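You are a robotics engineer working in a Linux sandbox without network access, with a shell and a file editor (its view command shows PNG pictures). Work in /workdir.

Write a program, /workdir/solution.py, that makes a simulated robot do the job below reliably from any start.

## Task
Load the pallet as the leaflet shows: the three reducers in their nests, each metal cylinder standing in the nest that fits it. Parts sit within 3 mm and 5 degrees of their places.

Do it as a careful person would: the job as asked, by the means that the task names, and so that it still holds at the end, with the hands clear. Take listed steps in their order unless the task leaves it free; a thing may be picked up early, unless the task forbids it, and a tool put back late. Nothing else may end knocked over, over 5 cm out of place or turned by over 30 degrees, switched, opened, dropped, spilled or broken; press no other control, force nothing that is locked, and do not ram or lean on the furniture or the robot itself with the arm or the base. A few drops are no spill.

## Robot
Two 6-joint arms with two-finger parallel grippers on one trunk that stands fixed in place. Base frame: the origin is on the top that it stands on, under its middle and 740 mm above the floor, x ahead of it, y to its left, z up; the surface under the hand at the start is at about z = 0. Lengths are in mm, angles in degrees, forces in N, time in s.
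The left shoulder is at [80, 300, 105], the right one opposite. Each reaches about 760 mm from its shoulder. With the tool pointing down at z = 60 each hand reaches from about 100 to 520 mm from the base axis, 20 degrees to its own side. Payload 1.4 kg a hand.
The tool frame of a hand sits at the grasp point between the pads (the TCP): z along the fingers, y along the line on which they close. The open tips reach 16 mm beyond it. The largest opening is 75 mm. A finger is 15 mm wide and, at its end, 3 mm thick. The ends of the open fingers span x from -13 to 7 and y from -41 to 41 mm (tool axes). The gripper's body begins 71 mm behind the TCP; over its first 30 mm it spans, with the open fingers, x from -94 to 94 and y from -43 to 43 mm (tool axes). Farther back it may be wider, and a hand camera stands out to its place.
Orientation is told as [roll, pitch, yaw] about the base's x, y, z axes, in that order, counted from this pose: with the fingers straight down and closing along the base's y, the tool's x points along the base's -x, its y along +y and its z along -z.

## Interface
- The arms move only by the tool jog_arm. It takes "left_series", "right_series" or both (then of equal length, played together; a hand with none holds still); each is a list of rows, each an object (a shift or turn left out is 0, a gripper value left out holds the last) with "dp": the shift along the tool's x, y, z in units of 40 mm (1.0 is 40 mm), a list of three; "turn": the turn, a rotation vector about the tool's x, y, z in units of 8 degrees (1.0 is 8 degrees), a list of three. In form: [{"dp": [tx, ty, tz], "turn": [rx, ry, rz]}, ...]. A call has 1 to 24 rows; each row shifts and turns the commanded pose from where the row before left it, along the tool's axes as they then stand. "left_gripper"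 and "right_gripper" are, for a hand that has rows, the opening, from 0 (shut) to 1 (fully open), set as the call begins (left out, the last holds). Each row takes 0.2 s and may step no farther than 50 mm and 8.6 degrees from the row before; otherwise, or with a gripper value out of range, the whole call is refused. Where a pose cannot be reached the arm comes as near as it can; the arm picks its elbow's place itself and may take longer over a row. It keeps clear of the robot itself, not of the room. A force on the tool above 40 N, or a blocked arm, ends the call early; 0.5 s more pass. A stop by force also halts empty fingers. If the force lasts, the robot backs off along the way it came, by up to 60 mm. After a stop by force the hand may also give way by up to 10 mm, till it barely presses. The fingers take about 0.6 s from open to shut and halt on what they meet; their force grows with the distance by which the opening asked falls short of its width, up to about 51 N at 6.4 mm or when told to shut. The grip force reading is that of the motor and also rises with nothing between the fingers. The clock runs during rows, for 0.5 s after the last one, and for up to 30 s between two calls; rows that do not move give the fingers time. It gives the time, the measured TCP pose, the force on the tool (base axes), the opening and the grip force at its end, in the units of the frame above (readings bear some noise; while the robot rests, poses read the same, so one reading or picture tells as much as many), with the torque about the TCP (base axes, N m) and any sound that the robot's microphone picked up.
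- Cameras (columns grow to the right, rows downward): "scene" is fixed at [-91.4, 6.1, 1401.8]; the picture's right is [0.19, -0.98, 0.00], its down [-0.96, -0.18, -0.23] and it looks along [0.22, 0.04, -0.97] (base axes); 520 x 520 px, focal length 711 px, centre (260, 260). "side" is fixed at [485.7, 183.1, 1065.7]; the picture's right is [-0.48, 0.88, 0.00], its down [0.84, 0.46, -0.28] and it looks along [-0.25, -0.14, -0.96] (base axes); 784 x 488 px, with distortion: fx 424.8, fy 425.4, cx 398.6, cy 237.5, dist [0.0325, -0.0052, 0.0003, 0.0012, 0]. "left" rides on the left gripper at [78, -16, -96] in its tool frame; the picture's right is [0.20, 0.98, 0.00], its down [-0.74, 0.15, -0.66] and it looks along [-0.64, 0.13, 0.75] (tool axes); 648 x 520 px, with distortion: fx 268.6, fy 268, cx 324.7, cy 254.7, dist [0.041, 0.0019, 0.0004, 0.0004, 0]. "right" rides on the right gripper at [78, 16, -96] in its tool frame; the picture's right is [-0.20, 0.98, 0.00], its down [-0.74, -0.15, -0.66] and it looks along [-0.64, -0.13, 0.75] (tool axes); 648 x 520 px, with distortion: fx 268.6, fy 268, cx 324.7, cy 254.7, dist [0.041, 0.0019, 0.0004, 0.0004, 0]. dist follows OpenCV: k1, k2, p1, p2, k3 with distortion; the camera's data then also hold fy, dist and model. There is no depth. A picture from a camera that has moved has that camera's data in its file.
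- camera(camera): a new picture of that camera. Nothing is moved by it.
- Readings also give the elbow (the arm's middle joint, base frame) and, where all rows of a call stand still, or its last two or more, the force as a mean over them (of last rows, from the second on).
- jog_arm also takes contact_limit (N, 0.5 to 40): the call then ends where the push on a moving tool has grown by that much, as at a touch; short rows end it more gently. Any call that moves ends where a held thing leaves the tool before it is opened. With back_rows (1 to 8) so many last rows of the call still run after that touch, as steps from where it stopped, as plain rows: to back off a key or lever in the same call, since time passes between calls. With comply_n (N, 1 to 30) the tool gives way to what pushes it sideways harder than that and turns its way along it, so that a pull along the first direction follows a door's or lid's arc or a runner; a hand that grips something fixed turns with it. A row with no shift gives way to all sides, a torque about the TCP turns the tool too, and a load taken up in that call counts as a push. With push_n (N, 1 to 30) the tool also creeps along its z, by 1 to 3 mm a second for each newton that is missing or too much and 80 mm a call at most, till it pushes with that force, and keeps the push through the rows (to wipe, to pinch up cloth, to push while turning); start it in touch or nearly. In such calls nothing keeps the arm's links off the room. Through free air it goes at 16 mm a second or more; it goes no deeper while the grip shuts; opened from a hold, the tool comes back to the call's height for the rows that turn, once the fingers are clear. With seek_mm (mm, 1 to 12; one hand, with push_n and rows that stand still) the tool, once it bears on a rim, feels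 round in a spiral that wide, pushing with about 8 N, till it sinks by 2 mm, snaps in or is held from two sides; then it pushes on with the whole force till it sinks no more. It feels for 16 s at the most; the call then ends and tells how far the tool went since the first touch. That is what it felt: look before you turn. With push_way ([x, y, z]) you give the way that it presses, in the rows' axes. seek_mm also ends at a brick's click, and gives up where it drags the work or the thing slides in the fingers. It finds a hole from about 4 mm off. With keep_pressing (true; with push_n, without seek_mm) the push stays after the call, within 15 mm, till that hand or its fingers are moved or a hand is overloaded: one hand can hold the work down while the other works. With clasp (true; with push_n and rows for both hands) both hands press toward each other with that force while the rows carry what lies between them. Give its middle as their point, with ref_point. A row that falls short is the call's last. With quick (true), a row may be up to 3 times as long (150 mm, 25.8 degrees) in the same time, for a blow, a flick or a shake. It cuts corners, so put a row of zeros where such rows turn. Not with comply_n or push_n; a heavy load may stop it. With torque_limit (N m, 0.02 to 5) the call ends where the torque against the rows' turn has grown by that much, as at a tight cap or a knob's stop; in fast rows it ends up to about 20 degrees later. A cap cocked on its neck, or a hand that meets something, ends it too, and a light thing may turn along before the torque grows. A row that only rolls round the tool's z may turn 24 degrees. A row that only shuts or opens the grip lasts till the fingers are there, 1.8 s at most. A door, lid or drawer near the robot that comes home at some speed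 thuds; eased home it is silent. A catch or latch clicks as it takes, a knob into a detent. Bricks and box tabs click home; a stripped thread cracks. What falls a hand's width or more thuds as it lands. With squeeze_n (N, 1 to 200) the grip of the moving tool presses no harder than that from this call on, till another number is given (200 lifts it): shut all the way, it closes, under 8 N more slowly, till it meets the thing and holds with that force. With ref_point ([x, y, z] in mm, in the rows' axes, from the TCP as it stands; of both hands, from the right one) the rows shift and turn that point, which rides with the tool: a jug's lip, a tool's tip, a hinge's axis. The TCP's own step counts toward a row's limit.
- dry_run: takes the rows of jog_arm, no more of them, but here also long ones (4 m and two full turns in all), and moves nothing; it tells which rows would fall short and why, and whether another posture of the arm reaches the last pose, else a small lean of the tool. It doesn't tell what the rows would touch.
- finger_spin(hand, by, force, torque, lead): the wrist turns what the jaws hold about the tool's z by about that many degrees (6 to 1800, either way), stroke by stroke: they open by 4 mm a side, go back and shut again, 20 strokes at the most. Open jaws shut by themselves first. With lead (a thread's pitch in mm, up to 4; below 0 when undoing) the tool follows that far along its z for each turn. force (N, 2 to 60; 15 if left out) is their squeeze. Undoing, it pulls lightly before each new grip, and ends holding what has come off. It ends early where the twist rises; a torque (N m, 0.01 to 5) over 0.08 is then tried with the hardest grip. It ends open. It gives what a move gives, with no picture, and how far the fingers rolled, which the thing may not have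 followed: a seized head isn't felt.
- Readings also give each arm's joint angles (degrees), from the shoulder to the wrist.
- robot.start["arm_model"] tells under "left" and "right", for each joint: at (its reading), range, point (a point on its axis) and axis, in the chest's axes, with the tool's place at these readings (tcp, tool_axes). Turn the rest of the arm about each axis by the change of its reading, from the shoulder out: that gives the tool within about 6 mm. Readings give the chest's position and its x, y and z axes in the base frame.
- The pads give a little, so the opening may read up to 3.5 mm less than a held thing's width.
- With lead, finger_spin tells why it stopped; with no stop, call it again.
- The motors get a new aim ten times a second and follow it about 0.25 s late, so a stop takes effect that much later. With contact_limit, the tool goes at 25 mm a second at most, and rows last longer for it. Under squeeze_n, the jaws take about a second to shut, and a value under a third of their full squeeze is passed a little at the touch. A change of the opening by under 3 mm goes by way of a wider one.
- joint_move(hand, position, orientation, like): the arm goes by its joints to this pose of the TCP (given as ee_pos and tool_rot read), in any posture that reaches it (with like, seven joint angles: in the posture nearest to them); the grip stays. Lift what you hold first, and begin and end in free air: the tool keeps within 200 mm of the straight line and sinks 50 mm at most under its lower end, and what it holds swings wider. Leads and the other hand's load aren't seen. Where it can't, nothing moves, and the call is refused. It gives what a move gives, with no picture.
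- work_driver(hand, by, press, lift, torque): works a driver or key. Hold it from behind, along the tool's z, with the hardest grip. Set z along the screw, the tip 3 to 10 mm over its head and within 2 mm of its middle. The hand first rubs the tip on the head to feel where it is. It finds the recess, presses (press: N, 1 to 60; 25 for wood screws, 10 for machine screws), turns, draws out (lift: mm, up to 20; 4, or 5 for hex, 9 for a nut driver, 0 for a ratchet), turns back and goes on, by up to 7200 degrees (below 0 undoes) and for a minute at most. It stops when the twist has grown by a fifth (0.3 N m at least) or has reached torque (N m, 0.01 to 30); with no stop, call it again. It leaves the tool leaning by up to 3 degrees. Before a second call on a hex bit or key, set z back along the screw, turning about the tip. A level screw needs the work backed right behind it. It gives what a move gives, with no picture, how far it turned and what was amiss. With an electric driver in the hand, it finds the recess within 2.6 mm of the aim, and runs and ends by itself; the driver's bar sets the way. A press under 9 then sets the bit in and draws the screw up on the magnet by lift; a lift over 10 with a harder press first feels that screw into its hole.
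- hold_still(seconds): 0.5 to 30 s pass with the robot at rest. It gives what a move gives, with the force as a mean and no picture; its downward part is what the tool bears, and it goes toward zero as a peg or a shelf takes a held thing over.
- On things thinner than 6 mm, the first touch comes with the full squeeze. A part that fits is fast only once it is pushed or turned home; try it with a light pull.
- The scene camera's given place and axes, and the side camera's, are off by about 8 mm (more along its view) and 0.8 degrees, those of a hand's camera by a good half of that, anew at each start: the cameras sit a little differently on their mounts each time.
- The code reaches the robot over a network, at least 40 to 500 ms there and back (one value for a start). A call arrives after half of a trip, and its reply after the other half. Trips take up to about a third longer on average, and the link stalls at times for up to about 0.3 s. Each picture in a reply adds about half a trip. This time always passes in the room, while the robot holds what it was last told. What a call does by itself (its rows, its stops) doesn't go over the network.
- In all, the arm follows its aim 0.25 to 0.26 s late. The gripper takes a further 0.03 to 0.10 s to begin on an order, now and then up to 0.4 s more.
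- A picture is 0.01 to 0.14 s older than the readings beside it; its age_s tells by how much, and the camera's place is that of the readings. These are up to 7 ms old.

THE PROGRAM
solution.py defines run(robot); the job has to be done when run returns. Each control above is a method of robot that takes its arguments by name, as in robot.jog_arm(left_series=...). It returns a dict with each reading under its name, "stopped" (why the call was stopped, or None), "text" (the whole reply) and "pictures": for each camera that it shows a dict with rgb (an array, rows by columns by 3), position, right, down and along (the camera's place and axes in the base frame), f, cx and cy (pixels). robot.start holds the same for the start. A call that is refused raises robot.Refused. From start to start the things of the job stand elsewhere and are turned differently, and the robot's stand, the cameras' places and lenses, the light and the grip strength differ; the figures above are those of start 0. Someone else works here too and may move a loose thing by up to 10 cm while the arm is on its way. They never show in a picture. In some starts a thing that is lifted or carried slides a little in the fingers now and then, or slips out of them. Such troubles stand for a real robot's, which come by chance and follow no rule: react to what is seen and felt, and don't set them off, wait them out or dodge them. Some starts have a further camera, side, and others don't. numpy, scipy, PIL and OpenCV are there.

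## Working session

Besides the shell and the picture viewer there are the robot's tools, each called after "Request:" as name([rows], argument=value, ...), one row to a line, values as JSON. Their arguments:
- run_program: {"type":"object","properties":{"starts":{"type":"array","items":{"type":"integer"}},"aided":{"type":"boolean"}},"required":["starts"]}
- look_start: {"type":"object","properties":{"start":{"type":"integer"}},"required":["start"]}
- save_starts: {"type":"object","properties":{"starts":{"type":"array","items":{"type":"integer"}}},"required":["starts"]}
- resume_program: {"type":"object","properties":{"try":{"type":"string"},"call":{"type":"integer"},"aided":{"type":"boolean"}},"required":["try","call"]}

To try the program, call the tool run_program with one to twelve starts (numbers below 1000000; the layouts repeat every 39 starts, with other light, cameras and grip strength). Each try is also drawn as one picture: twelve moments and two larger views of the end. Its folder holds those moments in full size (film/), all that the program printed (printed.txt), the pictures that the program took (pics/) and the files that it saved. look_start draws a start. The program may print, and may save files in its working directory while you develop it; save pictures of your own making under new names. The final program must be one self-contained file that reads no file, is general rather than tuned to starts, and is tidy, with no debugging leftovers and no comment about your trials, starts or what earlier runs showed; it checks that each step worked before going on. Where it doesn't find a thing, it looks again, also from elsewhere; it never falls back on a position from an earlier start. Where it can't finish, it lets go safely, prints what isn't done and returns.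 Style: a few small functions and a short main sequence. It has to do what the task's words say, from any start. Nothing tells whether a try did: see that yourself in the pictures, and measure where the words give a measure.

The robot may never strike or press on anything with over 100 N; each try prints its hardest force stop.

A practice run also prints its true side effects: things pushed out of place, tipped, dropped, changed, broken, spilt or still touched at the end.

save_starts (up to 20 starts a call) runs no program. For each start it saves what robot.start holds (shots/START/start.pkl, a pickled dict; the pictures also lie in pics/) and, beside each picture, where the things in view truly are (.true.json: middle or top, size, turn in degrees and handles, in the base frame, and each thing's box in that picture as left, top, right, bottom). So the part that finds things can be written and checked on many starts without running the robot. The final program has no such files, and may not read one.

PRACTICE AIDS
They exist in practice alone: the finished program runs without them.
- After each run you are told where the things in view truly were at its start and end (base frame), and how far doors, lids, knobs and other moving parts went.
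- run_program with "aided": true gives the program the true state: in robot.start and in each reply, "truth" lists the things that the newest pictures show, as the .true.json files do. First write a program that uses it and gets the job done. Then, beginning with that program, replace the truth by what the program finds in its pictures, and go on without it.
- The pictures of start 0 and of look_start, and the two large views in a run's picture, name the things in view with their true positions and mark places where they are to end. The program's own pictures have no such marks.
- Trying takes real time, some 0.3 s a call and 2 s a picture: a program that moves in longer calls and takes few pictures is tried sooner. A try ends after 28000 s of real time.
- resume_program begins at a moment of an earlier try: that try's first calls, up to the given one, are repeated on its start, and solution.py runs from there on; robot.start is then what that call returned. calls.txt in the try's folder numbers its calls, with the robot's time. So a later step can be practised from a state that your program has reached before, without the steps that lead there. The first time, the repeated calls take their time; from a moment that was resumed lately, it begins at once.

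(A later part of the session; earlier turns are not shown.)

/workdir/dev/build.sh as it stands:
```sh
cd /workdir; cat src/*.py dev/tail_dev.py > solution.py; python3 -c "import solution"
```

```bash
cd /workdir && cat src/70_survey.py src/80_planning.py
```

```text
# ---------------------------------------------------------------- calibration and survey

OFFSET_DOUBT = np.array([1, 1, 1, 3, 3, 1.5])
MOUNT_DOUBT = np.array([1, 1, 1.5, 0.4, 0.4, 0.4])
SPOTS = TABLE[np.minimum(*(norm(TABLE - arm_base(side), axis=2) for side in SIDES)) < 680]    # those within reach
PLAY = np.array([0.8, 0.8, 0.8, 0.2, 0.2, 0.2])    # of a hand camera's pose around what the calibration predicts


def calibrate_mount(arm, views):
    """Finds the camera's true place on the hand from where the open fingers lie in its pictures."""
    view = copy(arm.first_view)
    view.image = np.percentile([seen.image for seen in views], 85, axis=0).astype(np.float32)
    view.pose, view.hidden = arm.given_mount, view.border
    fingers = finger_outline(arm.opening)
    shifts = [np.arange(-12, 13, 2), np.arange(-12, 13, 2), np.arange(-15, 16, 5), 0, 0, 0]
    frame = view.search(lambda eye: fingers, np.eye(4), view.pose, shifts, blur=2)
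    fit = view.fit(lambda eye: fingers, frame, (5, 5, 5, 0.4, 0.4, 0.4), reaches=(5, 4, 3, 2), signed=True)
    arm.mount = inv(fit.frame) @ arm.given_mount
    return fit.share


def sight_pallet(view, pallet, turn):
    """Fits the pallet in a picture whose camera may be turned by so many degrees from its believed pose."""
    turns = np.linspace(-turn, turn, 2 * int(turn) + 1)
    pallet = view.search(pallet_outline, pallet, view.pose, [0, 0, 0, turns, turns, turns[::3] / 2], blur=2)
    return view.fit(pallet_outline, pallet, (30, 30, 30, 4, 4, 4), view.pose, (7, 6, 4, 3, 2, 2), signed=True)


def calibrate_arms(cell, sightings):
    """Finds the joints' offsets, the cameras' mounts and the pallet's place that agree best with all sightings."""
    mounts, pallet = [arm.mount for arm in cell.arms], cell.pallet

    def misses(guess):
        cell.pallet = pallet @ flat_pose(*guess[:3])
        result = []
        for arm, mount, (offsets, change) in zip(cell.arms, mounts, guess[3:].reshape(2, 2, 6)):
            arm.offsets, arm.mount = offsets, mount @ pose(change[:3], change[3:])
            result += [offsets / OFFSET_DOUBT, change / MOUNT_DOUBT]
        for view, seen, weight in sightings:
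            miss = cell.pallet @ inv(seen)
            miss = inv(forward(view.arm.side, view.readings + view.arm.offsets) @ view.arm.mount) @ miss
            result.append(weight @ np.r_[miss[:3, 3], rotation_vector(miss)])
        return np.concatenate(result)

    rough = least_squares(misses, np.zeros(27), loss="soft_l1", f_scale=2)
    return misses(least_squares(misses, rough.x, loss="cauchy", f_scale=2).x)


def sightings_of(pallet, views, turn):
    sightings = []
    for view in views:
        view.update()
        if view.sight(apply(pallet, list(NESTS.values()))).sum() > 0.25:
            fit = sight_pallet(view, pallet, turn)
            if fit.share > 0.7 and fit.count > 180:
                spread = 4 * inv(fit.weight + 1e-6 * np.eye(6)) + np.diag(PLAY ** 2)
                sightings.append((view, inv(view.pose) @ fit.frame, np.linalg.cholesky(inv(spread)).T))
    return sightings


def sweep(cell, count):
    """Hand camera pictures of all of the table that is within reach."""
    views, spots = [], TABLE[::5, ::5].reshape(-1, 3)
    for arm in cell.arms:
        near = (norm((spots - arm_base(arm.side))[:, :2], axis=1) < 600) & (spots[:, 1] * SIDES[arm.side] > -50)
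        views += cell.look_around(arm, spots[near], count)
    return views


def find_pallet(cell, views):
    """Looks for the pallet with the fixed cameras, with the arms in other poses, and at last in these views."""
    guesses = [guess_pallet(view) for view in cell.fixed_views()]
    for arm in cell.arms * 2:
        if max(score for score, _ in guesses) < 4.2:
            cell.look_around(arm, TABLE[40:41, 160], 1, choice=20)
            guesses += [guess_pallet(view) for view in cell.fixed_views()]
    if max(score for score, _ in guesses) < 4.2:
        guesses += [guess_pallet(view) for view in views]
    score, cell.pallet = max(guesses, key=lambda guess: guess[0])
    if score < 2.5:
        raise Trouble("the pallet was not found")


def calibrate(cell, views):
    """Calibrates both arms on the pallet, and adds the pictures that it takes for this to views."""
    for arm in cell.arms:
        calibrate_mount(arm, [view for view in views if view.arm is arm])
    sightings = sightings_of(cell.pallet, views, 9)
    for arm in cell.arms[::-1]:
        for attempt in range(8):
            if attempt < 2 or sum(view.arm is arm for view, _, _ in sightings) < 3:
                views += cell.look_around(arm, apply(cell.pallet, [*NESTS.values(), BAR[1]]), 1, choice=60)
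                sightings += sightings_of(cell.pallet, views[-1:], 9)
    if len({view.arm for view, _, _ in sightings}) < 2:
        raise Trouble("a hand camera does not see the pallet")
    calibrate_arms(cell, sightings)
    for view in views:
        view.update()


def free_spots(cell, part, spots):
    return spots[cell.gaps(balls(spots + 5 * UP, 8), [part]) > 0]


def standing_poses(spots, height):
    return np.array(np.broadcast_arrays(spots + height * UP, UP))


def resting_poses(cell, part, spots):
    """Middles and axes of a part's body, were it to stand or lie on these spots."""
    length, height = part.body
    headings = cell.random.uniform(0, np.pi, 14 * len(spots))
    lying = np.tile(spots, (14, 1)) + part.radius * UP, np.c_[np.cos(headings), np.sin(headings), 0 * headings]
    return np.concatenate([lying] + [standing_poses(spots, z) for z in {height, length / 2}], 1)


def leaning_poses(cell, part, spots):
    """Random middles and axes of a part's body, over those of these spots that are on or by the pallet."""
    spots = np.tile(spots[(abs(apply(inv(cell.pallet), spots)[:, :2]) < (PLATE_LENGTH / 2 + 30, 85)).all(1)], (300, 1))
    heights = cell.random.uniform(10, NEST_TOP + 18 + part.body[1], (len(spots), 1))
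    return np.array([spots + heights * UP, unit(cell.random.normal(size=spots.shape) * (1, 1, 1.5))])


def best_poses(cell, part, views, poses, count, spacing, blur):
    """So many of these middles and axes, spaced apart, that leave room for the part and suit the pictures best."""
    (middles, axes), length = poses, part.body[0]
    lowest = middles[:, 2] - part.radius * norm(axes[:, :2], axis=1) - length / 2 * abs(axes[:, 2])
    room = cell.gaps(balls(middles, min(part.radius, length / 2)), [part])
    middles, axes = poses = poses[:, (lowest > -10) & (room > -8)]
    scores, best = evidence(views, part, middles, axes, blur), []
    for _ in range(count):
        best.append(scores.argmax())
        scores[norm(middles - middles[best[-1]], axis=1) + 25 * norm(np.cross(axes, axes[best[-1]]), axis=1) < spacing] = -1
    return poses[:, best]


def unlikeliness(cell, part, frame):
    """0 for a part that rests freely on the table; more if it touches things, and much more if it is in them or afloat."""
    skin = apply(frame, [circle(z * UP, radius)[::4, 0] for *_, radius, low, high in part.tubes for z in np.linspace(low, high, 5)])
    gap = cell.gaps(balls(skin, 0), [part]).min()
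    if gap < 6:
        return 0.08 + max(-4 - gap, 0) / 30
    return 0.3 * (skin[..., 2].min() > 10 or 17 < lean(frame) % 90 < 73)


def confirm(cell, part, views, frame):
    """Fits a part, from near this pose, to the best pictures of it; gives a score that is high if all agree, and the pose."""
    middle, in_front = pose(part.height / 2 * UP), cell.tubes(but=[part])
    views = sorted(views, key=lambda view: -view.sight(frame[None, :3, 3])[0])[:4]
    for turn in (5, 1):
        fits = [view.fit(part.all_edges, frame, (3, 3, 3, turn, turn, 0.01), frame @ middle, (5, 3, 2), in_front=in_front)
                for view in views]
        mean = np.average([fit.frame @ middle for fit in fits], 0, [fit.count * fit.share ** 2 + 1e-9 for fit in fits])
        frame = pointing(mean[:3, 3], unit(mean[:3, 2])) @ inv(middle)
    shares = [max(fit.share, 0.1) for fit in fits if fit.weight.any()]
    shares += [0.2] * (3 - len(shares))
    score = np.prod(shares) ** (1 / len(shares)) - unlikeliness(cell, part, frame)
    if not part.bore:
        lines = sheen(part.radius, part.height)
        shine = np.mean([edge_score(view, lines, mean[None, :3, 3], frame[:3, 2]) for view in views])
        score += (min(shine, 0.6) - 0.35) / 2
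    return score, frame


def locate(cell, part, views, poses):
    """The best score and pose of a part with its body near one of these middles and axes, either way round."""
    frames = [pointing(middle, axis) @ pose(-part.body[1] * UP) for middle, axis in zip(*poses)]
    if part.bore:
        frames = [frame @ pose(shift * UP) for start in frames for frame in (start, part.turned_over(start)) for shift in (0, part.rim)]
    score, frame = max((confirm(cell, part, views, frame) for frame in frames), key=lambda result: result[0])
    log("locate", part.name, score, frame[:3, 3], frame[:3, 2])
    return score, pose((*frame[:2, 3], 0)) if lean(frame) < 10 and frame[2, 3] < 10 else frame


def search_closely(cell, part, views, spots):
    """Locates a part in any pose over these spots; the poses that suit the pictures are varied and tried again."""
    poses = np.concatenate([resting_poses(cell, part, spots), leaning_poses(cell, part, spots)], 1)
    for spread, count in ((4, 80), (4, 60), (3, 40), (2, 30), (2, 20), (1, 12)):
        middles, axes = best_poses(cell, part, views, poses, count, 14, blur=max(spread / 2, 1))
        shifts, turns = cell.random.normal(size=(2, 200, count, 3)) * np.linspace(0, spread, 200)[:, None, None]
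        poses = np.reshape([middles + shifts, unit(axes + turns / 25)], (2, -1, 3))
    return locate(cell, part, views, best_poses(cell, part, views, poses, 8, 14, blur=1))


def find_part(cell, part, near):
    """Finds a part however it stands or lies: by close looks around this point, and else all over the table."""
    spots, overview, found = SPOTS, [], []
    for attempt in range(7):
        distance = norm((spots - near)[:, :2], axis=1)
        around = spots[distance < (70 if attempt else 130)]
        found.append(search_closely(cell, part, cell.look_around(cell.nearest_arm(near), around[::9], 4), around))
        score, frame = max(found, key=lambda result: result[0])
        if score > 0.45 - 0.02 * attempt:
            return cell.note(part, frame)
        spots = spots[distance > (25 if attempt else 0)]
        overview += sweep(cell, 7) if attempt % 3 == 0 else []
        poses = resting_poses(cell, part, free_spots(cell, part, spots))
        near = locate(cell, part, overview, best_poses(cell, part, overview, poses, 16, 45, blur=2))[1][:3, 3]
    raise Trouble(f"the {part.name} was not found")


def survey(cell):
    """Calibrates the arms and finds the pallet, the leaflet and all parts."""
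    for arm in cell.arms:
        arm.move(PARKED)
    views = sweep(cell, 8)
    find_pallet(cell, views)
    calibrate(cell, views)
    cell.leaflet = find_leaflet(views)
    for part in sorted(PARTS, key=lambda part: (part.hue is None, -part.radius)):
        poses = standing_poses(free_spots(cell, part, SPOTS), part.body[1])
        score, frame = locate(cell, part, views, best_poses(cell, part, views, poses, 3, 45, blur=2))
        if score > 0.52:
            cell.note(part, frame)
        else:
            find_part(cell, part, frame[:3, 3])


# ---------------------------------------------------------------- choosing arm and grip

# The fingers' angles to a part's axis: for loading it, and after a fall for standing it up, for laying it down
# from upside down, and for just moving it.
TILTS, RAISING_TILTS = (-3, 4, 11, 18, 25, 32, 39), (45, 52, 60, 68, -45, -52)
LAYING_TILT = -132
OTHER_TILTS = (80, 92, 104, 116, -64, -76, -88, -100, -116, LAYING_TILT, -150, -165, 180)
CARRY_HEIGHT, LOOK_DISTANCE = 115.0, 115.0
RELAY_COST, DETOUR_COST = 4.0, 40.0


@dataclass
class Stance:
    """How an arm holds a part in some place."""
    cost: float
    arm: Arm
    part: Part
    frame: np.ndarray    # the part's pose
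    grip: np.ndarray     # the tool's pose in that

    @property
    def tool(self):
        return self.frame @ self.grip

    def backed(self, distance):
        """The joint angles with the tool drawn back along its fingers."""
        return self.arm.raised(self.tool @ pose((0, 0, -distance)), 0)

    def lifted(self):
        """The joint angles with the part above all others."""
        return self.arm.raised(self.tool, CARRY_HEIGHT - apply(self.frame, self.part.rims())[:, 2].min())


def cramped(spots):
    """Which spots are so near the robot's body that the arms may refuse to go there."""
    return cdist(spots[:, :2], FIXTURES[:, :2]).min(1) < 190


def strain(joints):
    return max(abs(joints[0]) - 55, 0) / 8 + abs(joints[4] - 90) / 40 + abs(joints[5]) / 70 + 15 / max(joint_room(joints), 1)


def best_stance(cell, arm, part, frame, grip):
    """The way to turn the hand about a part that keeps it clearest of the joints' stops and of other things, and the part in view."""
    in_nest = norm((frame - cell.seat(part))[:3, 3]) < 6
    but = cell.own_nest(part) if in_nest else [part]
    stances = [Stance(0, arm, part, end @ flat_pose(0, 0, spin), grip)
               for end in part.ends_up(frame) for spin in range(0, 360, 10)]
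    options = [(inverse(arm.side, stance.tool), stance) for stance in stances if stance.tool[2, 2] < -0.3]
    best = Stance(np.inf, arm, part, frame, grip)
    for joints, stance in sorted((option for option in options if arm.room(option[0]) > 4), key=lambda option: strain(option[0])):
        if strain(joints) > best.cost:
            break
        above = inverse(arm.side, pose((part.rim + 12 if in_nest else 20) * UP) @ stance.tool)
        way = [stance.backed(LOOK_DISTANCE), stance.lifted(), stance.backed(45), above, joints]
        if min(map(arm.room, way)) < 3 or way[0][0] > 95:
            continue
        gap = min(cell.clearance(arm, step, part.opening, but, loaded=False) for step in way)
        stance.cost = max(strain(joints), strain(above)) + 50 / gap if gap > 1 else np.inf
        hidden = crosses(apply(frame, part.rims()), apply(stance.tool, arm.mount[:3, 3]), cell.tubes(but)).mean()
        stance.cost += 6 * hidden + cell.random.uniform(0, cell.setbacks)
        doubtful = cramped(frame[None, :3, 3]) or max(step[2] for step in way) > 135
        if stance.cost < best.cost and (not doubtful or arm.allows([tucked(way[0])] + way)):
            best = stance
    return best


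def grips_at(cell, part, frame, arms, tilts=TILTS):
    """The stances in which these arms can take hold of a part in this pose, the best first."""
    stances = []
    for arm, tilt in product(arms, tilts):
        stances.append(best_stance(cell, arm, part, frame, part.grip(tilt)))
        stances[-1].cost += min(abs(tilt - 18) / 8, 4)
    return sorted((stance for stance in stances if stance.cost < np.inf), key=lambda stance: stance.cost)


def best_transfer(cell, stances, goal):
    """Which of these stances takes the part to goal at the least cost: that cost, and the stance."""
    best = np.inf, None
    for stance in stances:
        if stance.cost < best[0]:
            cost = stance.cost + best_stance(cell, stance.arm, stance.part, goal, stance.grip).cost
            best = (cost, stance) if cost < best[0] else best
    return best


def open_spots(cell, part, arms, distance, count):
    """Free spots of the table, some way apart, that are roomy and about this far from the arms' feet."""
    spots = TABLE[20:115:4, 50:-50:4].reshape(-1, 3)
    room = np.minimum(cell.gaps(balls(spots + 5 * UP, part.radius), [part]), cell.to_walls(spots) - 100)
    stretch = abs(cdist(spots[:, :2], [arm_base(arm.side)[:2] for arm in arms]) - distance).max(1)
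    costs, chosen = stretch / 60 + 100 / np.maximum(room, 1) + 100 * cramped(spots), []
    while len(chosen) < count and costs.min() < 15:
        chosen.append(spots[costs.argmin()])
        costs[norm(spots - chosen[-1], axis=1) < 45] = np.inf
    return chosen


def lying(part, spot, heading, slope):
    """The pose of a part that lies on a spot. Only a reducer slopes; it comes to rest with its flange raised."""
    axis = unit(unit(heading * (1, 1, 0)) + slope * bool(part.bore) * UP)
    return pointing((*spot[:2], part.radius), axis) @ pose(-part.body[1] * UP)


def resting_places(cell, part, arm):
    """Poses in which this arm may put a part on the table: standing, lying crosswise, or upside down."""
    standing = [pose(spot) for distance in (330, 430) for spot in open_spots(cell, part, [arm], distance, 3)]
    crosswise = [lying(part, spot, np.cross(way, spot - arm_base(arm.side)), -0.13)
                 for spot, way in product(open_spots(cell, part, [arm], 300, 10), (UP, -UP))]
    return standing + crosswise + [place @ pose(part.height * UP, (0, 180, 0)) for place in standing if part.bore]


def onward_cost(cell, part, place):
    """About what it costs to take a part from this place on the table to its nest."""
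    middle = apply(place, part.body[1] * UP)
    arms = [cell.nearest_arm(middle)]
    if lean(place) > 135:
        return min([np.inf] + [stance.cost for stance in grips_at(cell, part, place, arms, [LAYING_TILT])]) + 3 * DETOUR_COST
    if lean(place) > 45:
        stances = grips_at(cell, part, lying(part, middle, place[:3, 2], 0.22), arms, RAISING_TILTS[:2])
        return best_transfer(cell, stances, flat_pose(*middle[:2]))[0] + 2 * DETOUR_COST
    stances = grips_at(cell, part, place, cell.arms, TILTS[1::2])
    return min([best_transfer(cell, stances, cell.seat(part))[0]] + [stance.cost + DETOUR_COST for stance in stances])


def plan(cell, part):
    """The stance for picking a part up, and where to set it down on the way, if no arm does well in one go."""
    start, seat = cell.places[part], cell.seat(part)
    least, chosen = best_transfer(cell, grips_at(cell, part, start, cell.arms), seat)
    stop = None
    if least > 3 * RELAY_COST:
        first = grips_at(cell, part, start, cell.arms, TILTS + (RAISING_TILTS + OTHER_TILTS) * bool(lean(start) > 10))
        last = grips_at(cell, part, seat, cell.arms)
        arms = [stance.arm for stance in first[:1] + last[:1]]
        between = [pose(spot) for spot in open_spots(cell, part, arms, 300, 6)] if first and last else []
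        for place in between and between + resting_places(cell, part, arms[0]):
            cost, stance = best_transfer(cell, first, place)
            if cost + 2 * RELAY_COST < least:
                cost += RELAY_COST + onward_cost(cell, part, place)
                if cost < least:
                    least, chosen, stop = cost, stance, place
    if chosen is None:
        raise Trouble(f"no arm can take the {part.name} to its nest")
    return chosen, stop
```

```bash
cd /workdir && cat src/85_handling.py src/90_main.py dev/tail_dev.py
```

```text
# ---------------------------------------------------------------- picking up

def spot_part(view, part, frame):
    """The pose of a part in a picture from some way off."""
    shifts = np.stack(np.meshgrid(*[np.arange(-18, 19, 2.0)] * 2, np.arange(-6, 7, 3)), -1).reshape(-1, 3)
    scores = likeness(view, part, apply(frame, part.body[1] * UP) + shifts, frame[:3, 2]) - norm(shifts, axis=1) / 300
    log("spot", scores.max(), shifts[scores.argmax()])
    if scores.max() < 0.2:
        raise Trouble(f"the {part.name} is no longer where it was seen")
    return pose(shifts[scores.argmax()]) @ frame


def track(view, part, frame, in_front, rough):
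    """The pose of a part that is within a few millimetres of frame, or, if that is rough, also some degrees off."""
    span, turn = (14, 4) if rough else (4, 0.01)
    pivot, shifts = pose(apply(frame, part.height / 2 * UP)), np.arange(-span, span + 1, 2)
    frame = view.search(part.all_edges, frame, pivot, [shifts, shifts, (-2, 0, 2), 0, 0, 0], blur=1)
    pivot = frame @ pose(part.height / 2 * UP)
    fit = view.fit(part.outline, frame, (5, 5, 3, turn, turn, 0.01), pivot, (4, 3, 2, 2), in_front=in_front)
    log("pick", fit.share, fit.frame[:3, 3], lean(fit.frame))
    if fit.share < 0.3:
        raise Trouble(f"the {part.name} is no longer where it was seen")
    return fit.frame


def look_from(cell, stance):
    """A picture of a stance's place from some way off, with the fingers open."""
    cell.park(cell.other(stance.arm))
    stance.arm.set_opening(stance.part.opening)
    cell.travel(stance.arm, stance.backed(LOOK_DISTANCE))
    return stance.arm.look()


def approach(cell, stance):
    """Steers the open fingers around a part by sight."""
    arm, part, standing = stance.arm, stance.part, lean(stance.frame) < 1
    view = look_from(cell, stance)
    stance.frame = spot_part(view, part, stance.frame)
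    for step in range(8):
        in_front = cell.tubes(but=cell.own_nest(part))
        stance.frame = track(view, part, stance.frame, in_front, rough=step < 2 and not standing)
        distance = norm(stance.tool[:3, 3] - view.tool[:3, 3])
        log("    miss", (inv(view.tool) @ stance.tool)[:3, 3])
        if distance < 1.5 + 0.5 * step:
            return
        if step == 0:
            arm.reach(stance.backed(45), tolerance=6)
        else:
            if distance > 30:
                arm.reach(stance.backed(20), tolerance=4)
            arm.reach(stance.backed(0), tolerance=1.5)
        view = arm.look()
    raise Trouble(f"the fingers did not get around the {part.name}")


def take(cell, stance):
    """Closes the fingers on a part and lifts it."""
    arm, part = stance.arm, stance.part
    arm.set_opening(0)
    log("grip", arm.opening, 2 * part.radius)
    if not arm.holds(part):
        raise Trouble(f"the fingers did not close on the {part.name}")
    arm.part, arm.held, arm.empty_lag = part, inv(stance.grip), arm.lag.copy()
    del cell.places[part]
    arm.move(arm.raised(stance.tool, 55), pace=0.5)
    arm.reach(stance.lifted(), tolerance=8, pace=1)


# ---------------------------------------------------------------- putting down

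def look_with_load(arm):
    """A picture that measures anew how the part sits in the fingers, and then has that part masked."""
    view, part = arm.look(), arm.part
    bare = copy(view)
    bare.hidden = view.border
    frame = view.tool @ arm.held
    pivot = pose(view.tool[:3, 3] - frame[:3, 3]) @ frame
    slides = [np.arange(-9, 10, 1.5), 0, np.arange(-18, 7, 1.5), 0, np.arange(-12, 13, 3), 0]
    stayed, slid = (bare.fit(part.outline, start, (3, 1, 3, 0.4, 1.5, 0.01), pivot, (5, 3, 2, 2))
                    for start in (frame, bare.search(part.outline, frame, pivot, slides, blur=1)))
    fit = slid if slid.share > stayed.share + 0.1 else stayed
    log("held", stayed.share, slid.share, (inv(frame) @ fit.frame)[:3, 3], rotation_vector(inv(frame) @ fit.frame))
    if fit.share > 0.3:
        arm.held = inv(view.tool) @ fit.frame
    view.hide(apply(view.tool @ arm.held, part.rims(16)))
    return view


def carry(cell, arm, places):
    """Takes the held part to above the first of these poses that will do; gives the pose that it is to have there."""
    for place in places:
        stance = best_stance(cell, arm, arm.part, place, inv(arm.held))
        if stance.cost < np.inf:
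            cell.travel(arm, stance.lifted())
            return stance.frame
    raise Trouble(f"the {arm.part.name} cannot be set down as it is held")


def lower(arm, goal, beyond):
    """Lowers the held part to the level of goal, never aiming far below where it is; gives the height that is left."""
    start = arm.tool

    def height(tool):
        return (tool @ arm.held - goal)[2, 3]

    for step in range(6):
        aim = max(height(arm.tool) - 15 - 2 * step, -beyond)
        arm.move(inverse(arm.side, pose((aim - height(start)) * UP) @ start), pace=0.15, free=False)
        log("   lower", aim, (inv(goal) @ arm.tool @ arm.held)[:3, 3])
        if aim == -beyond or norm((arm.tool - start)[:2, 3]) > 8:
            break
    return height(arm.tool)


def let_go(cell, arm, place):
    """Opens the fingers and draws them back a little."""
    arm.set_opening(arm.part.opening)
    cell.note(arm.release(), place)
    arm.move(arm.raised(arm.tool @ pose((0, 0, -45)), 0), pace=0.6)


def back_off(arm):
    """Raises the hand till its fingers, and what they hold, are above all parts."""
    rise = CARRY_HEIGHT - arm.spheres(arm.joints, arm.opening)[:, 2].min()
    if rise > 0:
        arm.move(arm.raised(arm.tool, rise), pace=0.7)


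def set_down(cell, arm, places):
    """Puts the held part on the table in one of these poses."""
    part, frame = arm.part, carry(cell, arm, places)
    for height in (45, 16):
        look_with_load(arm)
        arm.reach(arm.raised(frame @ inv(arm.held), height), tolerance=3)
    lower(arm, frame, beyond=14)
    arm.move(arm.joints, free=False)
    let_go(cell, arm, frame)
    back_off(arm)
    if lean(frame) > 45:
        find_part(cell, part, frame[:3, 3])


def track_pallet(view, pallet, nest, load):
    """Fits the pallet with this load in a close picture of one nest."""
    outline, pivot, shifts = partial(pallet_outline, load=load), pallet @ pose(nest), np.arange(-12, 13, 2)
    frame = view.search(outline, pallet, pivot, [shifts, shifts, shifts[4:9:2], 0, 0, 0], blur=1)
    fit = view.fit(outline, frame, (4, 4, 3, 0.5, 0.5, 1), pivot, (5, 3, 2, 2))
    log("pallet", fit.share, fit.count, (inv(pallet) @ fit.frame @ pose(nest))[:3, 3] - nest, rotation_vector(inv(pallet) @ fit.frame))
    return fit


def line_up(cell, arm, pallet, aim):
    """Brings the held part by sight to just over aim, its pose on the pallet; gives the pallet's pose as last seen."""
    part = arm.part
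    for step in range(12):
        view = look_with_load(arm)
        fit = track_pallet(view, pallet, NESTS[part.nest], cell.seated)
        if fit.share > 0.5 and fit.count > 40:
            pallet = fit.frame
        elif step > 0 or view.shows(apply(pallet @ aim, part.rims())).all():
            raise Trouble("the pallet is no longer where it was seen")
        now = inv(pallet @ aim) @ view.tool @ arm.held
        miss, height = norm(now[:2, 3]), now[2, 3] - part.rim
        log("   line", now[:3, 3], lean(now), arm.opening)
        if height < 8 and miss < 1 + 0.15 * step and lean(now) < 3:
            return pallet
        far = height > 40 or miss > 12 or lean(now) > 6
        tool = pallet @ aim @ inv(arm.held)
        if lean(now) < 2.5 and not far:
            tool = pose((pallet @ aim - view.tool @ arm.held)[:3, 3]) @ view.tool
        arm.reach(arm.raised(tool, part.rim + (19 if far else 4)), tolerance=3 if far else 1)
    raise Trouble(f"the {part.name} could not be lined up")


def insert(cell, arm):
    """Lines the held part up over its nest and lowers it in; if it sticks, it aims a little differently."""
    part, pallet = arm.part, cell.pallet
    seat = inv(pallet) @ carry(cell, arm, [cell.seat(part)])
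    for ahead in (0, 0, -1.3, 1.3, -2, 0):
        pallet = line_up(cell, arm, pallet, seat @ pose((ahead, 0, 0)))
        over = arm.joints
        if lower(arm, pallet @ seat, beyond=5) < 4:
            let_go(cell, arm, cell.seat(part))
            return pallet
        arm.move(over, pace=0.3, free=False)
    raise Trouble(f"the {part.name} does not go into its nest")


def is_seated(cell, view, pallet, part):
    """Whether a close picture shows this part down in its nest."""
    load, nest = {part, *cell.seated}, NESTS[part.nest]
    pallet = track_pallet(view, pallet, nest, load).frame
    seat = pallet @ pose(nest)
    fit = view.fit(partial(seated_outline, part=part, load=load), pallet, (0.7, 0.7, 4, 0.7, 0.7, 0.01), seat, (4, 3, 2, 2))
    miss = inv(seat) @ fit.frame @ pose(nest)
    log("seated", part.name, fit.share, fit.count, miss[:3, 3])
    return fit.share > 0.45 and norm(miss[:3, 3]) < 3


# ---------------------------------------------------------------- the job

def advance(cell, part):
    """Takes a part to its nest, or to a better place on its way there."""
    stance, stop = plan(cell, part)
    arm = stance.arm
    log("PLAN", part.name, arm.side, stance.cost, np.degrees(np.arctan2(stance.grip[0, 2], -stance.grip[2, 2])), stop if stop is None else np.r_[stop[:3, 3], lean(stop)])
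    approach(cell, stance)
    take(cell, stance)
    if stop is not None:
        return set_down(cell, arm, [stop] + resting_places(cell, part, arm))
    pallet = insert(cell, arm)
    if not is_seated(cell, arm.look(), pallet, part):
        raise Trouble(f"the {part.name} is not seen down in its nest")
    cell.seated.append(part)
    back_off(arm)


def free_hands(cell):
    """Leaves both hands empty, open and raised; what they still hold is put on the table."""
    for arm in cell.arms:
        if arm.part and arm.holds(arm.part):
            back_off(arm)
            set_down(cell, arm, resting_places(cell, arm.part, arm))
        elif arm.part:
            cell.note(arm.release(), flat_pose(*arm.tool[:2, 3]))
        if 3 < arm.opening < OPEN - 5:
            arm.set_opening(arm.opening + 12)
        with suppress(Trouble):
            back_off(arm)
        arm.set_opening(OPEN)


def relocate_pallet(cell):
    """Looks whether the pallet is still in its place, and else where it is now."""
    for _ in range(3):
        nests = apply(cell.pallet, list(NESTS.values()))
        views = cell.look_around(cell.nearest_arm(cell.pallet[:3, 3]), nests, 2)
        fit = max((track_pallet(view, cell.pallet, PLATE_TOP * UP, cell.seated) for view in views), key=lambda fit: fit.count)
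        if fit.share > 0.7 and fit.count > 150:
            cell.pallet = flat_pose(*fit.frame[:2, 3], bearing(fit.frame[:, 0]))
            return cell.places.update({part: cell.seat(part) for part in cell.seated})
        find_pallet(cell, views)
    raise Trouble("the pallet was not found")


def review(cell, part):
    """Takes a new look at a part's nest, from a second side if need be, and tells whether the part sits in it."""
    for stance in grips_at(cell, part, cell.seat(part), cell.arms, TILTS[1::2])[:2]:
        if is_seated(cell, look_from(cell, stance), cell.pallet, part):
            return True
    return False


def take_stock(cell, part):
    """After a trouble: frees the hands and looks where the pallet and this part are now."""
    free_hands(cell)
    relocate_pallet(cell)
    if part in cell.seated:
        return
    near, seat = cell.places[part][:3, 3], cell.seat(part)
    if norm((near - seat[:3, 3])[:2]) > 30 or not review(cell, part):
        find_part(cell, part, near)
        if not any(norm((end - seat)[:3, 3]) < 3 and lean(end) < 3 for end in part.ends_up(cell.places[part])):
            return
    cell.note(part, seat)
    cell.seated.append(part)


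def load(cell, part, troubled=False):
    """Gets one part into its nest, with as many tries as are reasonable."""
    cell.setbacks = 0
    for _ in range(30):
        try:
            if troubled:
                take_stock(cell, part)
            troubled = False
            if part in cell.seated:
                return
            advance(cell, part)
        except (Trouble, cell.robot.Refused) as trouble:
            print(f"Looking again: {trouble}.")
            troubled, cell.setbacks = True, min(cell.setbacks + 1, 4)
    raise Trouble(f"the {part.name} could not be loaded")


def prepare(cell):
    """Surveys the workplace, and again if something was not found."""
    for _ in range(2):
        try:
            return survey(cell)
        except (Trouble, cell.robot.Refused) as trouble:
            print(f"Looking again: {trouble}.")
    survey(cell)


def inspect(cell):
    """Looks at all parts once more, and loads those cylinders again that are not down in their nests."""
    for part in sorted(PARTS, key=lambda part: part.nest):
        with suppress(Trouble, cell.robot.Refused):
            if review(cell, part):
                continue
        cell.seated.remove(part)
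        if not part.bore:
            load(cell, part, troubled=True)


def withdraw(cell):
    """Leaves the hands empty and parked."""
    for _ in range(3):
        with suppress(Trouble, cell.robot.Refused):
            free_hands(cell)
            return [cell.park(arm) for arm in cell.arms]


def run(robot):
    cell = Cell(robot)
    try:
        prepare(cell)
        for part in PARTS:
            load(cell, part)
        inspect(cell)
    except (Trouble, robot.Refused) as trouble:
        print(f"Stopped: {trouble}.")
    withdraw(cell)
    missing = [part.name for part in PARTS if part not in cell.seated]
    print("Not done: " + ", ".join(missing) if missing else "The pallet is loaded.")


import pickle
_LOG=[]
def log(*a):
    f=lambda x:(np.array2string(x,precision=1,suppress_small=True,floatmode='fixed') if isinstance(x,np.ndarray) else f'{x:.2f}' if isinstance(x,(float,np.floating)) else str(x))
    _LOG.append(f'[{len(_SPY.log)}] '+' '.join(map(f,a)))
class Spy:
    def __init__(s,robot): s.r=robot;s.start=robot.start;s.log=[];s.Refused=robot.Refused
    def __getattr__(s,n):
        def f(**k):
            r=getattr(s.r,n)(**k);s.log.append((n,k,{a:({c:{x:y for x,y in q.items() if x!='rgb'} for c,q in b.items()} if a=='pictures' else b) for a,b in r.items()}))
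            if r.get('stopped'):log('STOP',r['time'],r['text'].split('\n')[-1])
            return r
        return f
_run=run;_print=print
def print(*a): log('PRINT',*a);_print(*a)
def run(robot):
    global _SPY
    _SPY=Spy(robot)
    if not {'left','right','scene'}<=set(robot.start.get('pictures') or {}):
        st=dict(robot.hold_still(seconds=2));st['pictures']={c:robot.camera(camera=c)['pictures'][c] for c in ('scene','left','right')};_SPY.start=st
    try: _run(_SPY)
    finally:
        open('trace.txt','w').write('\n'.join(_LOG))
        pickle.dump((_SPY.start,_SPY.log),open('log.pkl','wb'))
```

```bash
cd /workdir && cp solution.py dev/solution_run023.py && sh dev/build.sh && cat dev/t_lying2.py | head -50
```

```text
from t_plan import *
def case(s):
    cell=world(s);rng=np.random.default_rng(s+100);k=rng.choice([0,1,2]);p=PARTS[k]
    for q in PARTS[:k]:cell.note(q,cell.seat(q));cell.seated.append(q)
    home=cell.places[p][:3,3] if s%3 else cell.seat(p)[:3,3]*(1,1,0)
    for _ in range(1000):
        mid=home+np.r_[rng.normal(size=2)*(40 if s%3 else 70),p.radius];h=rng.uniform(0,6.3);ax=np.array([np.cos(h),np.sin(h),0.22*(s%2)])
        if s%4==0 or len(sys.argv)>3: ax=-UP;mid[2]=7
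        f=pointing(mid,unit(ax))@pose(-p.body[1]*UP)
        if cell.gaps(balls(apply(f,np.linspace(0,p.height,5)[:,None]*UP),p.radius),[p]).min()>-2:break
    cell.note(p,f);a=cell.nearest_arm(mid);d=(mid-arm_base(a.side))[:2]
    return cell,p,f'{s:2d} {p.name[:6]} lean={lean(f):.0f} r={norm(d):.0f} head={(np.degrees(h)-bearing(d))%360:.0f} gap={cell.gaps(balls(apply(f,np.linspace(0,p.height,5)[:,None]*UP),p.radius),[p]).min():.0f}'
if __name__=='__main__':
  for s in range(int(sys.argv[1]),39,int(sys.argv[2])):
    t0=time.time();cell,p,txt=case(s);print(txt,chain(cell,p),f'{time.time()-t0:.0f}s',flush=True)
```

Request:
run_program(starts=[66,67,68,69,79,80,81,82,83,84,85,86])

```text
start 66: the program ran to its end; ended at 519 s after 385 calls; force stops 0; side effects: none; picture: runs/024_start66/film.png
truly, at the start (base frame, mm): loading pallet middle [299.0, 84.0, 16.0], turned 4.0 degrees; blue reducer middle [247.0, 270.0, 16.0], turned 128.0 degrees; red reducer middle [400.0, 240.0, 16.0], turned 95.0 degrees; green reducer middle [433.0, -107.0, 16.0], turned 134.0 degrees; steel cylinder middle [445.0, -483.0, 29.0], turned 61.0 degrees; copper cylinder middle [346.0, -530.0, 38.0], turned -136.0 degrees; aluminium cylinder middle [467.0, -227.0, 35.0], turned 137.0 degrees; brass cylinder middle [356.0, -341.0, 33.0], turned -4.0 degrees; leaflet middle [634.0, -78.0, 133.0], turned -90.0 degrees
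truly, at the end (base frame, mm): loading pallet middle [299.0, 84.0, 16.0], turned 4.0 degrees; blue reducer middle [184.0, 84.0, 30.0], turned 72.0 degrees; red reducer middle [266.0, 90.0, 30.0], turned 71.0 degrees; green reducer middle [429.0, 101.0, 30.0], turned 159.0 degrees; steel cylinder middle [185.0, 84.0, 43.0], turned 168.0 degrees; copper cylinder middle [266.0, 90.0, 52.0], turned -31.0 degrees; aluminium cylinder middle [347.0, 95.0, 49.0], turned 171.0 degrees; brass cylinder middle [429.0, 101.0, 47.0], turned 51.0 degrees
The pallet is loaded.

start 67: the program ran to its end; ended at 761 s after 725 calls; force stops 0; side effects: none; picture: runs/024_start67/film.png
truly, at the start (base frame, mm): loading pallet middle [313.0, 225.0, 16.0], turned 86.0 degrees; blue reducer middle [316.0, 481.0, 16.0], turned -66.0 degrees; red reducer middle [168.0, 552.0, 16.0], turned -129.0 degrees; green reducer middle [478.0, 323.0, 16.0], turned -154.0 degrees; steel cylinder middle [321.0, -149.0, 29.0], turned -28.0 degrees; copper cylinder middle [385.0, -135.0, 38.0], turned 154.0 degrees; aluminium cylinder middle [111.0, 56.0, 35.0], turned 51.0 degrees; brass cylinder middle [472.0, 3.0, 33.0], turned 68.0 degrees; leaflet middle [646.0, 251.0, 133.0], turned -89.0 degrees; belt pulley middle [345.0, -626.0, 10.0], turned -90.0 degrees
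truly, at the end (base frame, mm): loading pallet middle [313.0, 225.0, 16.0], turned 86.0 degrees; blue reducer middle [297.0, 111.0, 30.0], turned -179.0 degrees; red reducer middle [304.0, 192.0, 30.0], turned 106.0 degrees; green reducer middle [314.0, 356.0, 30.0], turned -110.0 degrees; steel cylinder middle [296.0, 110.0, 43.0], turned 26.0 degrees; copper cylinder middle [304.0, 192.0, 52.0], turned 178.0 degrees; aluminium cylinder middle [309.0, 274.0, 49.0], turned 135.0 degrees; brass cylinder middle [314.0, 356.0, 47.0], turned 31.0 degrees
Looking again: the blue reducer is no longer where it was seen.
Looking again: the brass cylinder slipped out of the fingers.
The pallet is loaded.

start 68: the program ran to its end; ended at 748 s after 771 calls; force stops 0; side effects: none; picture: runs/024_start68/film.png
truly, at the start (base frame, mm): loading pallet middle [265.0, 258.0, 16.0], turned -78.0 degrees; blue reducer middle [371.0, 614.0, 16.0], turned 61.0 degrees; red reducer middle [179.0, 657.0, 16.0], turned 102.0 degrees; green reducer middle [412.0, 277.0, 16.0], turned -67.0 degrees; steel cylinder middle [335.0, 16.0, 29.0], turned -63.0 degrees; copper cylinder middle [462.0, 115.0, 38.0], turned -58.0 degrees; aluminium cylinder middle [218.0, -98.0, 35.0], turned -150.0 degrees; brass cylinder middle [368.0, -76.0, 33.0], turned -112.0 degrees; leaflet middle [658.0, 287.0, 133.0], turned -91.0 degrees; belt pulley middle [345.0, -626.0, 10.0], turned -90.0 degrees
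truly, at the end (base frame, mm): loading pallet middle [265.0, 258.0, 16.0], turned -78.0 degrees; blue reducer middle [249.0, 374.0, 30.0], turned 83.0 degrees; red reducer middle [266.0, 293.0, 30.0], turned -14.0 degrees; green reducer middle [300.0, 132.0, 30.0], turned -102.0 degrees; steel cylinder middle [249.0, 374.0, 43.0], turned 51.0 degrees; copper cylinder middle [266.0, 293.0, 52.0], turned -23.0 degrees; aluminium cylinder middle [283.0, 213.0, 49.0], turned 61.0 degrees; brass cylinder middle [300.0, 133.0, 47.0], turned -107.0 degrees
Looking again: the aluminium cylinder slipped out of the fingers.
The pallet is loaded.

start 69: the program ran to its end; ended at 17310 s after 7856 calls; force stops 0; side effects: none; picture: runs/024_start69/film.png
truly, at the start (base frame, mm): loading pallet middle [190.0, -5.0, 16.0], turned 84.0 degrees; blue reducer middle [396.0, 124.0, 16.0], turned -180.0 degrees; red reducer middle [355.0, 328.0, 16.0], turned 132.0 degrees; green reducer middle [165.0, 317.0, 16.0], turned -154.0 degrees; steel cylinder middle [257.0, -286.0, 29.0], turned 169.0 degrees; copper cylinder middle [419.0, -354.0, 38.0], turned 145.0 degrees; aluminium cylinder middle [435.0, 17.0, 35.0], turned -36.0 degrees; brass cylinder middle [471.0, -242.0, 33.0], turned 167.0 degrees; leaflet middle [615.0, 94.0, 133.0], turned -83.0 degrees
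truly, at the end (base frame, mm): loading pallet middle [190.0, -5.0, 16.0], turned 84.0 degrees; blue reducer middle [171.0, -119.0, 30.0], turned 137.0 degrees; red reducer middle [178.0, -37.0, 30.0], turned 48.0 degrees; green reducer middle [585.0, 252.0, 31.0], turned 111.0 degrees; steel cylinder middle [257.0, -286.0, 29.0], turned 169.0 degrees; copper cylinder middle [419.0, -354.0, 38.0], turned 145.0 degrees; aluminium cylinder middle [435.0, 17.0, 35.0], turned -36.0 degrees; brass cylinder middle [471.0, -242.0, 33.0], turned 167.0 degrees
Looking again: the green reducer slipped out of the fingers.
Looking again: the green reducer is no longer where it was seen.
Looking again: the green reducer was not found.
Looking again: the green reducer was not found.
Looking again: the green reducer is no longer where it was seen.
Looking again: the green reducer was not found.
Looking again: the green reducer was not found.
Looking again: the green reducer was not found.
Looking again: the green reducer was not found.
Looking again: the green reducer was not found.
Looking again: the green reducer is no longer where it was seen.
Looking again: the green reducer was not found.
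Looking again: the green reducer was not found.
Looking again: the green reducer was not found.
Looking again: the green reducer is no longer where it was seen.
Looking again: the green reducer is no longer where it was seen.
Looking again: the green reducer was not found.
Looking again: the green reducer is no longer where it was seen.
Looking again: the green reducer was not found.
Looking again: the green reducer is no longer where it was seen.
Looking again: the green reducer is no longer where it was seen.
Looking again: the green reducer was not found.
Looking again: the green reducer was not found.
Looking again: the green reducer was not found.
Looking again: the green reducer was not found.
Looking again: the green reducer was not found.
Looking again: the green reducer was not found.
Looking again: the green reducer was not found.
Looking again: the green reducer was not found.
Looking again: the green reducer was not found.
Stopped: the green reducer could not be loaded.
Not done: green reducer, steel cylinder, copper cylinder, aluminium cylinder, brass cylinder

start 79: the program ran to its end; ended at 569 s after 355 calls; force stops 0; side effects: none; picture: runs/024_start79/film.png
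truly, at the start (base frame, mm): loading pallet middle [254.0, -24.0, 16.0], turned -107.0 degrees; blue reducer middle [493.0, 12.0, 16.0], turned 9.0 degrees; red reducer middle [254.0, 419.0, 16.0], turned -148.0 degrees; green reducer middle [317.0, 316.0, 16.0], turned -78.0 degrees; steel cylinder middle [419.0, -67.0, 29.0], turned -110.0 degrees; copper cylinder middle [415.0, -393.0, 38.0], turned -147.0 degrees; aluminium cylinder middle [281.0, -320.0, 35.0], turned -179.0 degrees; brass cylinder middle [450.0, -457.0, 33.0], turned 38.0 degrees; leaflet middle [654.0, 4.0, 133.0], turned -87.0 degrees
truly, at the end (base frame, mm): loading pallet middle [254.0, -24.0, 16.0], turned -107.0 degrees; blue reducer middle [296.0, 84.0, 30.0], turned -28.0 degrees; red reducer middle [272.0, 5.0, 30.0], turned 116.0 degrees; green reducer middle [224.0, -152.0, 30.0], turned -165.0 degrees; steel cylinder middle [296.0, 84.0, 43.0], turned -77.0 degrees; copper cylinder middle [272.0, 4.0, 52.0], turned -55.0 degrees; aluminium cylinder middle [248.0, -73.0, 49.0], turned -106.0 degrees; brass cylinder middle [224.0, -152.0, 47.0], turned 121.0 degrees
The pallet is loaded.

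start 80: the program ran to its end; ended at 599 s after 463 calls; force stops 0; side effects: none; picture: runs/024_start80/film.png
truly, at the start (base frame, mm): loading pallet middle [367.0, 200.0, 16.0], turned -72.0 degrees; blue reducer middle [289.0, 462.0, 16.0], turned -100.0 degrees; red reducer middle [183.0, 550.0, 16.0], turned -59.0 degrees; green reducer middle [500.0, 494.0, 16.0], turned -53.0 degrees; steel cylinder middle [98.0, -101.0, 29.0], turned 130.0 degrees; copper cylinder middle [326.0, -113.0, 38.0], turned 144.0 degrees; aluminium cylinder middle [123.0, 154.0, 35.0], turned 73.0 degrees; brass cylinder middle [186.0, -177.0, 33.0], turned -57.0 degrees; leaflet middle [621.0, 162.0, 133.0], turned -91.0 degrees
truly, at the end (base frame, mm): loading pallet middle [367.0, 200.0, 16.0], turned -72.0 degrees; blue reducer middle [338.0, 312.0, 30.0], turned -163.0 degrees; red reducer middle [364.0, 235.0, 30.0], turned -151.0 degrees; green reducer middle [416.0, 79.0, 30.0], turned -106.0 degrees; steel cylinder middle [338.0, 312.0, 43.0], turned -133.0 degrees; copper cylinder middle [363.0, 234.0, 52.0], turned -169.0 degrees; aluminium cylinder middle [389.0, 157.0, 49.0], turned 151.0 degrees; brass cylinder middle [415.0, 78.0, 47.0], turned -100.0 degrees
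The pallet is loaded.

start 81: the program ran to its end; ended at 1303 s after 1398 calls; force stops 0; side effects: none; picture: runs/024_start81/film.png
truly, at the start (base frame, mm): loading pallet middle [415.0, 298.0, 16.0], turned 86.0 degrees; blue reducer middle [110.0, 472.0, 16.0], turned -103.0 degrees; red reducer middle [307.0, 637.0, 16.0], turned 39.0 degrees; green reducer middle [221.0, 382.0, 16.0], turned 77.0 degrees; steel cylinder middle [350.0, -45.0, 29.0], turned 58.0 degrees; copper cylinder middle [275.0, 180.0, 38.0], turned 110.0 degrees; aluminium cylinder middle [259.0, -88.0, 35.0], turned -100.0 degrees; brass cylinder middle [375.0, 25.0, 33.0], turned -161.0 degrees; leaflet middle [606.0, 204.0, 133.0], turned -88.0 degrees
truly, at the end (base frame, mm): loading pallet middle [415.0, 298.0, 16.0], turned 86.0 degrees; blue reducer middle [398.0, 183.0, 30.0], turned 83.0 degrees; red reducer middle [405.0, 265.0, 30.0], turned -74.0 degrees; green reducer middle [416.0, 428.0, 30.0], turned 88.0 degrees; steel cylinder middle [398.0, 183.0, 43.0], turned 26.0 degrees; copper cylinder middle [405.0, 265.0, 52.0], turned 127.0 degrees; aluminium cylinder middle [410.0, 347.0, 49.0], turned 18.0 degrees; brass cylinder middle [416.0, 428.0, 47.0], turned -33.0 degrees
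Looking again: the green reducer slipped out of the fingers.
Looking again: the steel cylinder slipped out of the fingers.
Looking again: the brass cylinder slipped out of the fingers.
Looking again: the brass cylinder slipped out of the fingers.
The pallet is loaded.

start 82: the program ran to its end; ended at 493 s after 356 calls; force stops 0; side effects: none; picture: runs/024_start82/film.png
truly, at the start (base frame, mm): loading pallet middle [319.0, 55.0, 16.0], turned 40.0 degrees; blue reducer middle [541.0, 323.0, 16.0], turned -80.0 degrees; red reducer middle [341.0, 295.0, 16.0], turned 24.0 degrees; green reducer middle [450.0, 292.0, 16.0], turned -19.0 degrees; steel cylinder middle [503.0, -296.0, 29.0], turned 111.0 degrees; copper cylinder middle [240.0, -301.0, 38.0], turned 175.0 degrees; aluminium cylinder middle [209.0, -201.0, 35.0], turned 83.0 degrees; brass cylinder middle [388.0, -200.0, 33.0], turned 104.0 degrees; leaflet middle [650.0, 46.0, 133.0], turned -96.0 degrees
truly, at the end (base frame, mm): loading pallet middle [319.0, 55.0, 16.0], turned 40.0 degrees; blue reducer middle [226.0, -13.0, 30.0], turned -180.0 degrees; red reducer middle [288.0, 40.0, 30.0], turned 24.0 degrees; green reducer middle [414.0, 144.0, 30.0], turned -18.0 degrees; steel cylinder middle [226.0, -14.0, 43.0], turned 170.0 degrees; copper cylinder middle [289.0, 40.0, 52.0], turned -105.0 degrees; aluminium cylinder middle [351.0, 92.0, 49.0], turned 133.0 degrees; brass cylinder middle [415.0, 144.0, 47.0], turned 113.0 degrees
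The pallet is loaded.

start 83: the program ran to its end; ended at 654 s after 552 calls; force stops 0; side effects: none; picture: runs/024_start83/film.png
truly, at the start (base frame, mm): loading pallet middle [280.0, 20.0, 16.0], turned 10.0 degrees; blue reducer middle [534.0, 169.0, 16.0], turned -78.0 degrees; red reducer middle [457.0, 309.0, 16.0], turned -39.0 degrees; green reducer middle [269.0, 196.0, 16.0], turned -76.0 degrees; steel cylinder middle [347.0, -414.0, 29.0], turned -98.0 degrees; copper cylinder middle [379.0, -355.0, 38.0], turned -175.0 degrees; aluminium cylinder middle [354.0, -251.0, 35.0], turned -129.0 degrees; brass cylinder middle [301.0, -582.0, 33.0], turned 170.0 degrees; leaflet middle [641.0, -209.0, 133.0], turned -84.0 degrees
truly, at the end (base frame, mm): loading pallet middle [280.0, 20.0, 16.0], turned 10.0 degrees; blue reducer middle [164.0, 7.0, 30.0], turned 153.0 degrees; red reducer middle [245.0, 21.0, 30.0], turned -59.0 degrees; green reducer middle [406.0, 50.0, 30.0], turned -74.0 degrees; steel cylinder middle [163.0, 7.0, 43.0], turned -78.0 degrees; copper cylinder middle [245.0, 22.0, 52.0], turned -105.0 degrees; aluminium cylinder middle [325.0, 36.0, 49.0], turned -99.0 degrees; brass cylinder middle [406.0, 50.0, 47.0], turned -99.0 degrees
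Looking again: the red reducer is no longer where it was seen.
The pallet is loaded.

start 84: the program ran to its end; ended at 531 s after 445 calls; force stops 0; side effects: none; picture: runs/024_start84/film.png
truly, at the start (base frame, mm): loading pallet middle [291.0, 145.0, 16.0], turned -95.0 degrees; blue reducer middle [464.0, 190.0, 16.0], turned -163.0 degrees; red reducer middle [451.0, 304.0, 16.0], turned 111.0 degrees; green reducer middle [181.0, 483.0, 16.0], turned 18.0 degrees; steel cylinder middle [471.0, 8.0, 29.0], turned 97.0 degrees; copper cylinder middle [160.0, -224.0, 38.0], turned 148.0 degrees; aluminium cylinder middle [437.0, -193.0, 35.0], turned 5.0 degrees; brass cylinder middle [434.0, -84.0, 33.0], turned -89.0 degrees; leaflet middle [643.0, 190.0, 133.0], turned -89.0 degrees
truly, at the end (base frame, mm): loading pallet middle [291.0, 145.0, 16.0], turned -95.0 degrees; blue reducer middle [309.0, 259.0, 30.0], turned 154.0 degrees; red reducer middle [302.0, 177.0, 30.0], turned 57.0 degrees; green reducer middle [288.0, 14.0, 30.0], turned -106.0 degrees; steel cylinder middle [308.0, 259.0, 43.0], turned 114.0 degrees; copper cylinder middle [302.0, 177.0, 52.0], turned -125.0 degrees; aluminium cylinder middle [295.0, 96.0, 49.0], turned 50.0 degrees; brass cylinder middle [288.0, 14.0, 47.0], turned -43.0 degrees
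The pallet is loaded.

start 85: the program ran to its end; ended at 639 s after 486 calls; force stops 0; side effects: none; picture: runs/024_start85/film.png
truly, at the start (base frame, mm): loading pallet middle [266.0, -15.0, 16.0], turned 104.0 degrees; blue reducer middle [330.0, 283.0, 16.0], turned 33.0 degrees; red reducer middle [529.0, 254.0, 16.0], turned 22.0 degrees; green reducer middle [187.0, 278.0, 16.0], turned 94.0 degrees; steel cylinder middle [302.0, -298.0, 29.0], turned 132.0 degrees; copper cylinder middle [359.0, -409.0, 38.0], turned -55.0 degrees; aluminium cylinder middle [419.0, -61.0, 35.0], turned 20.0 degrees; brass cylinder middle [171.0, -371.0, 33.0], turned -44.0 degrees; leaflet middle [623.0, -82.0, 133.0], turned -86.0 degrees
truly, at the end (base frame, mm): loading pallet middle [266.0, -15.0, 16.0], turned 104.0 degrees; blue reducer middle [287.0, -128.0, 30.0], turned -34.0 degrees; red reducer middle [267.0, -49.0, 30.0], turned -25.0 degrees; green reducer middle [227.0, 110.0, 30.0], turned 17.0 degrees; steel cylinder middle [287.0, -128.0, 43.0], turned -166.0 degrees; copper cylinder middle [267.0, -49.0, 52.0], turned 18.0 degrees; aluminium cylinder middle [247.0, 30.0, 49.0], turned 14.0 degrees; brass cylinder middle [227.0, 110.0, 47.0], turned 158.0 degrees
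Looking again: the brass cylinder could not be lined up.
The pallet is loaded.

start 86: the program ran to its end; ended at 676 s after 457 calls; force stops 0; side effects: none; picture: runs/024_start86/film.png
truly, at the start (base frame, mm): loading pallet middle [306.0, 108.0, 16.0], turned -87.0 degrees; blue reducer middle [446.0, 237.0, 16.0], turned -105.0 degrees; red reducer middle [424.0, 428.0, 16.0], turned -176.0 degrees; green reducer middle [177.0, 387.0, 16.0], turned -11.0 degrees; steel cylinder middle [428.0, 107.0, 29.0], turned 52.0 degrees; copper cylinder middle [395.0, -153.0, 38.0], turned -46.0 degrees; aluminium cylinder middle [434.0, -54.0, 35.0], turned 63.0 degrees; brass cylinder middle [387.0, -211.0, 33.0], turned 35.0 degrees; leaflet middle [604.0, 51.0, 133.0], turned -88.0 degrees
truly, at the end (base frame, mm): loading pallet middle [306.0, 108.0, 16.0], turned -87.0 degrees; blue reducer middle [308.0, 223.0, 30.0], turned -151.0 degrees; red reducer middle [313.0, 141.0, 30.0], turned 116.0 degrees; green reducer middle [322.0, -21.0, 30.0], turned -149.0 degrees; steel cylinder middle [308.0, 224.0, 43.0], turned 56.0 degrees; copper cylinder middle [313.0, 141.0, 52.0], turned -14.0 degrees; aluminium cylinder middle [317.0, 61.0, 49.0], turned 104.0 degrees; brass cylinder middle [322.0, -21.0, 47.0], turned 88.0 degrees
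Looking again: the steel cylinder slipped out of the fingers.
Looking again: the brass cylinder slipped out of the fingers.
The pallet is loaded.
```

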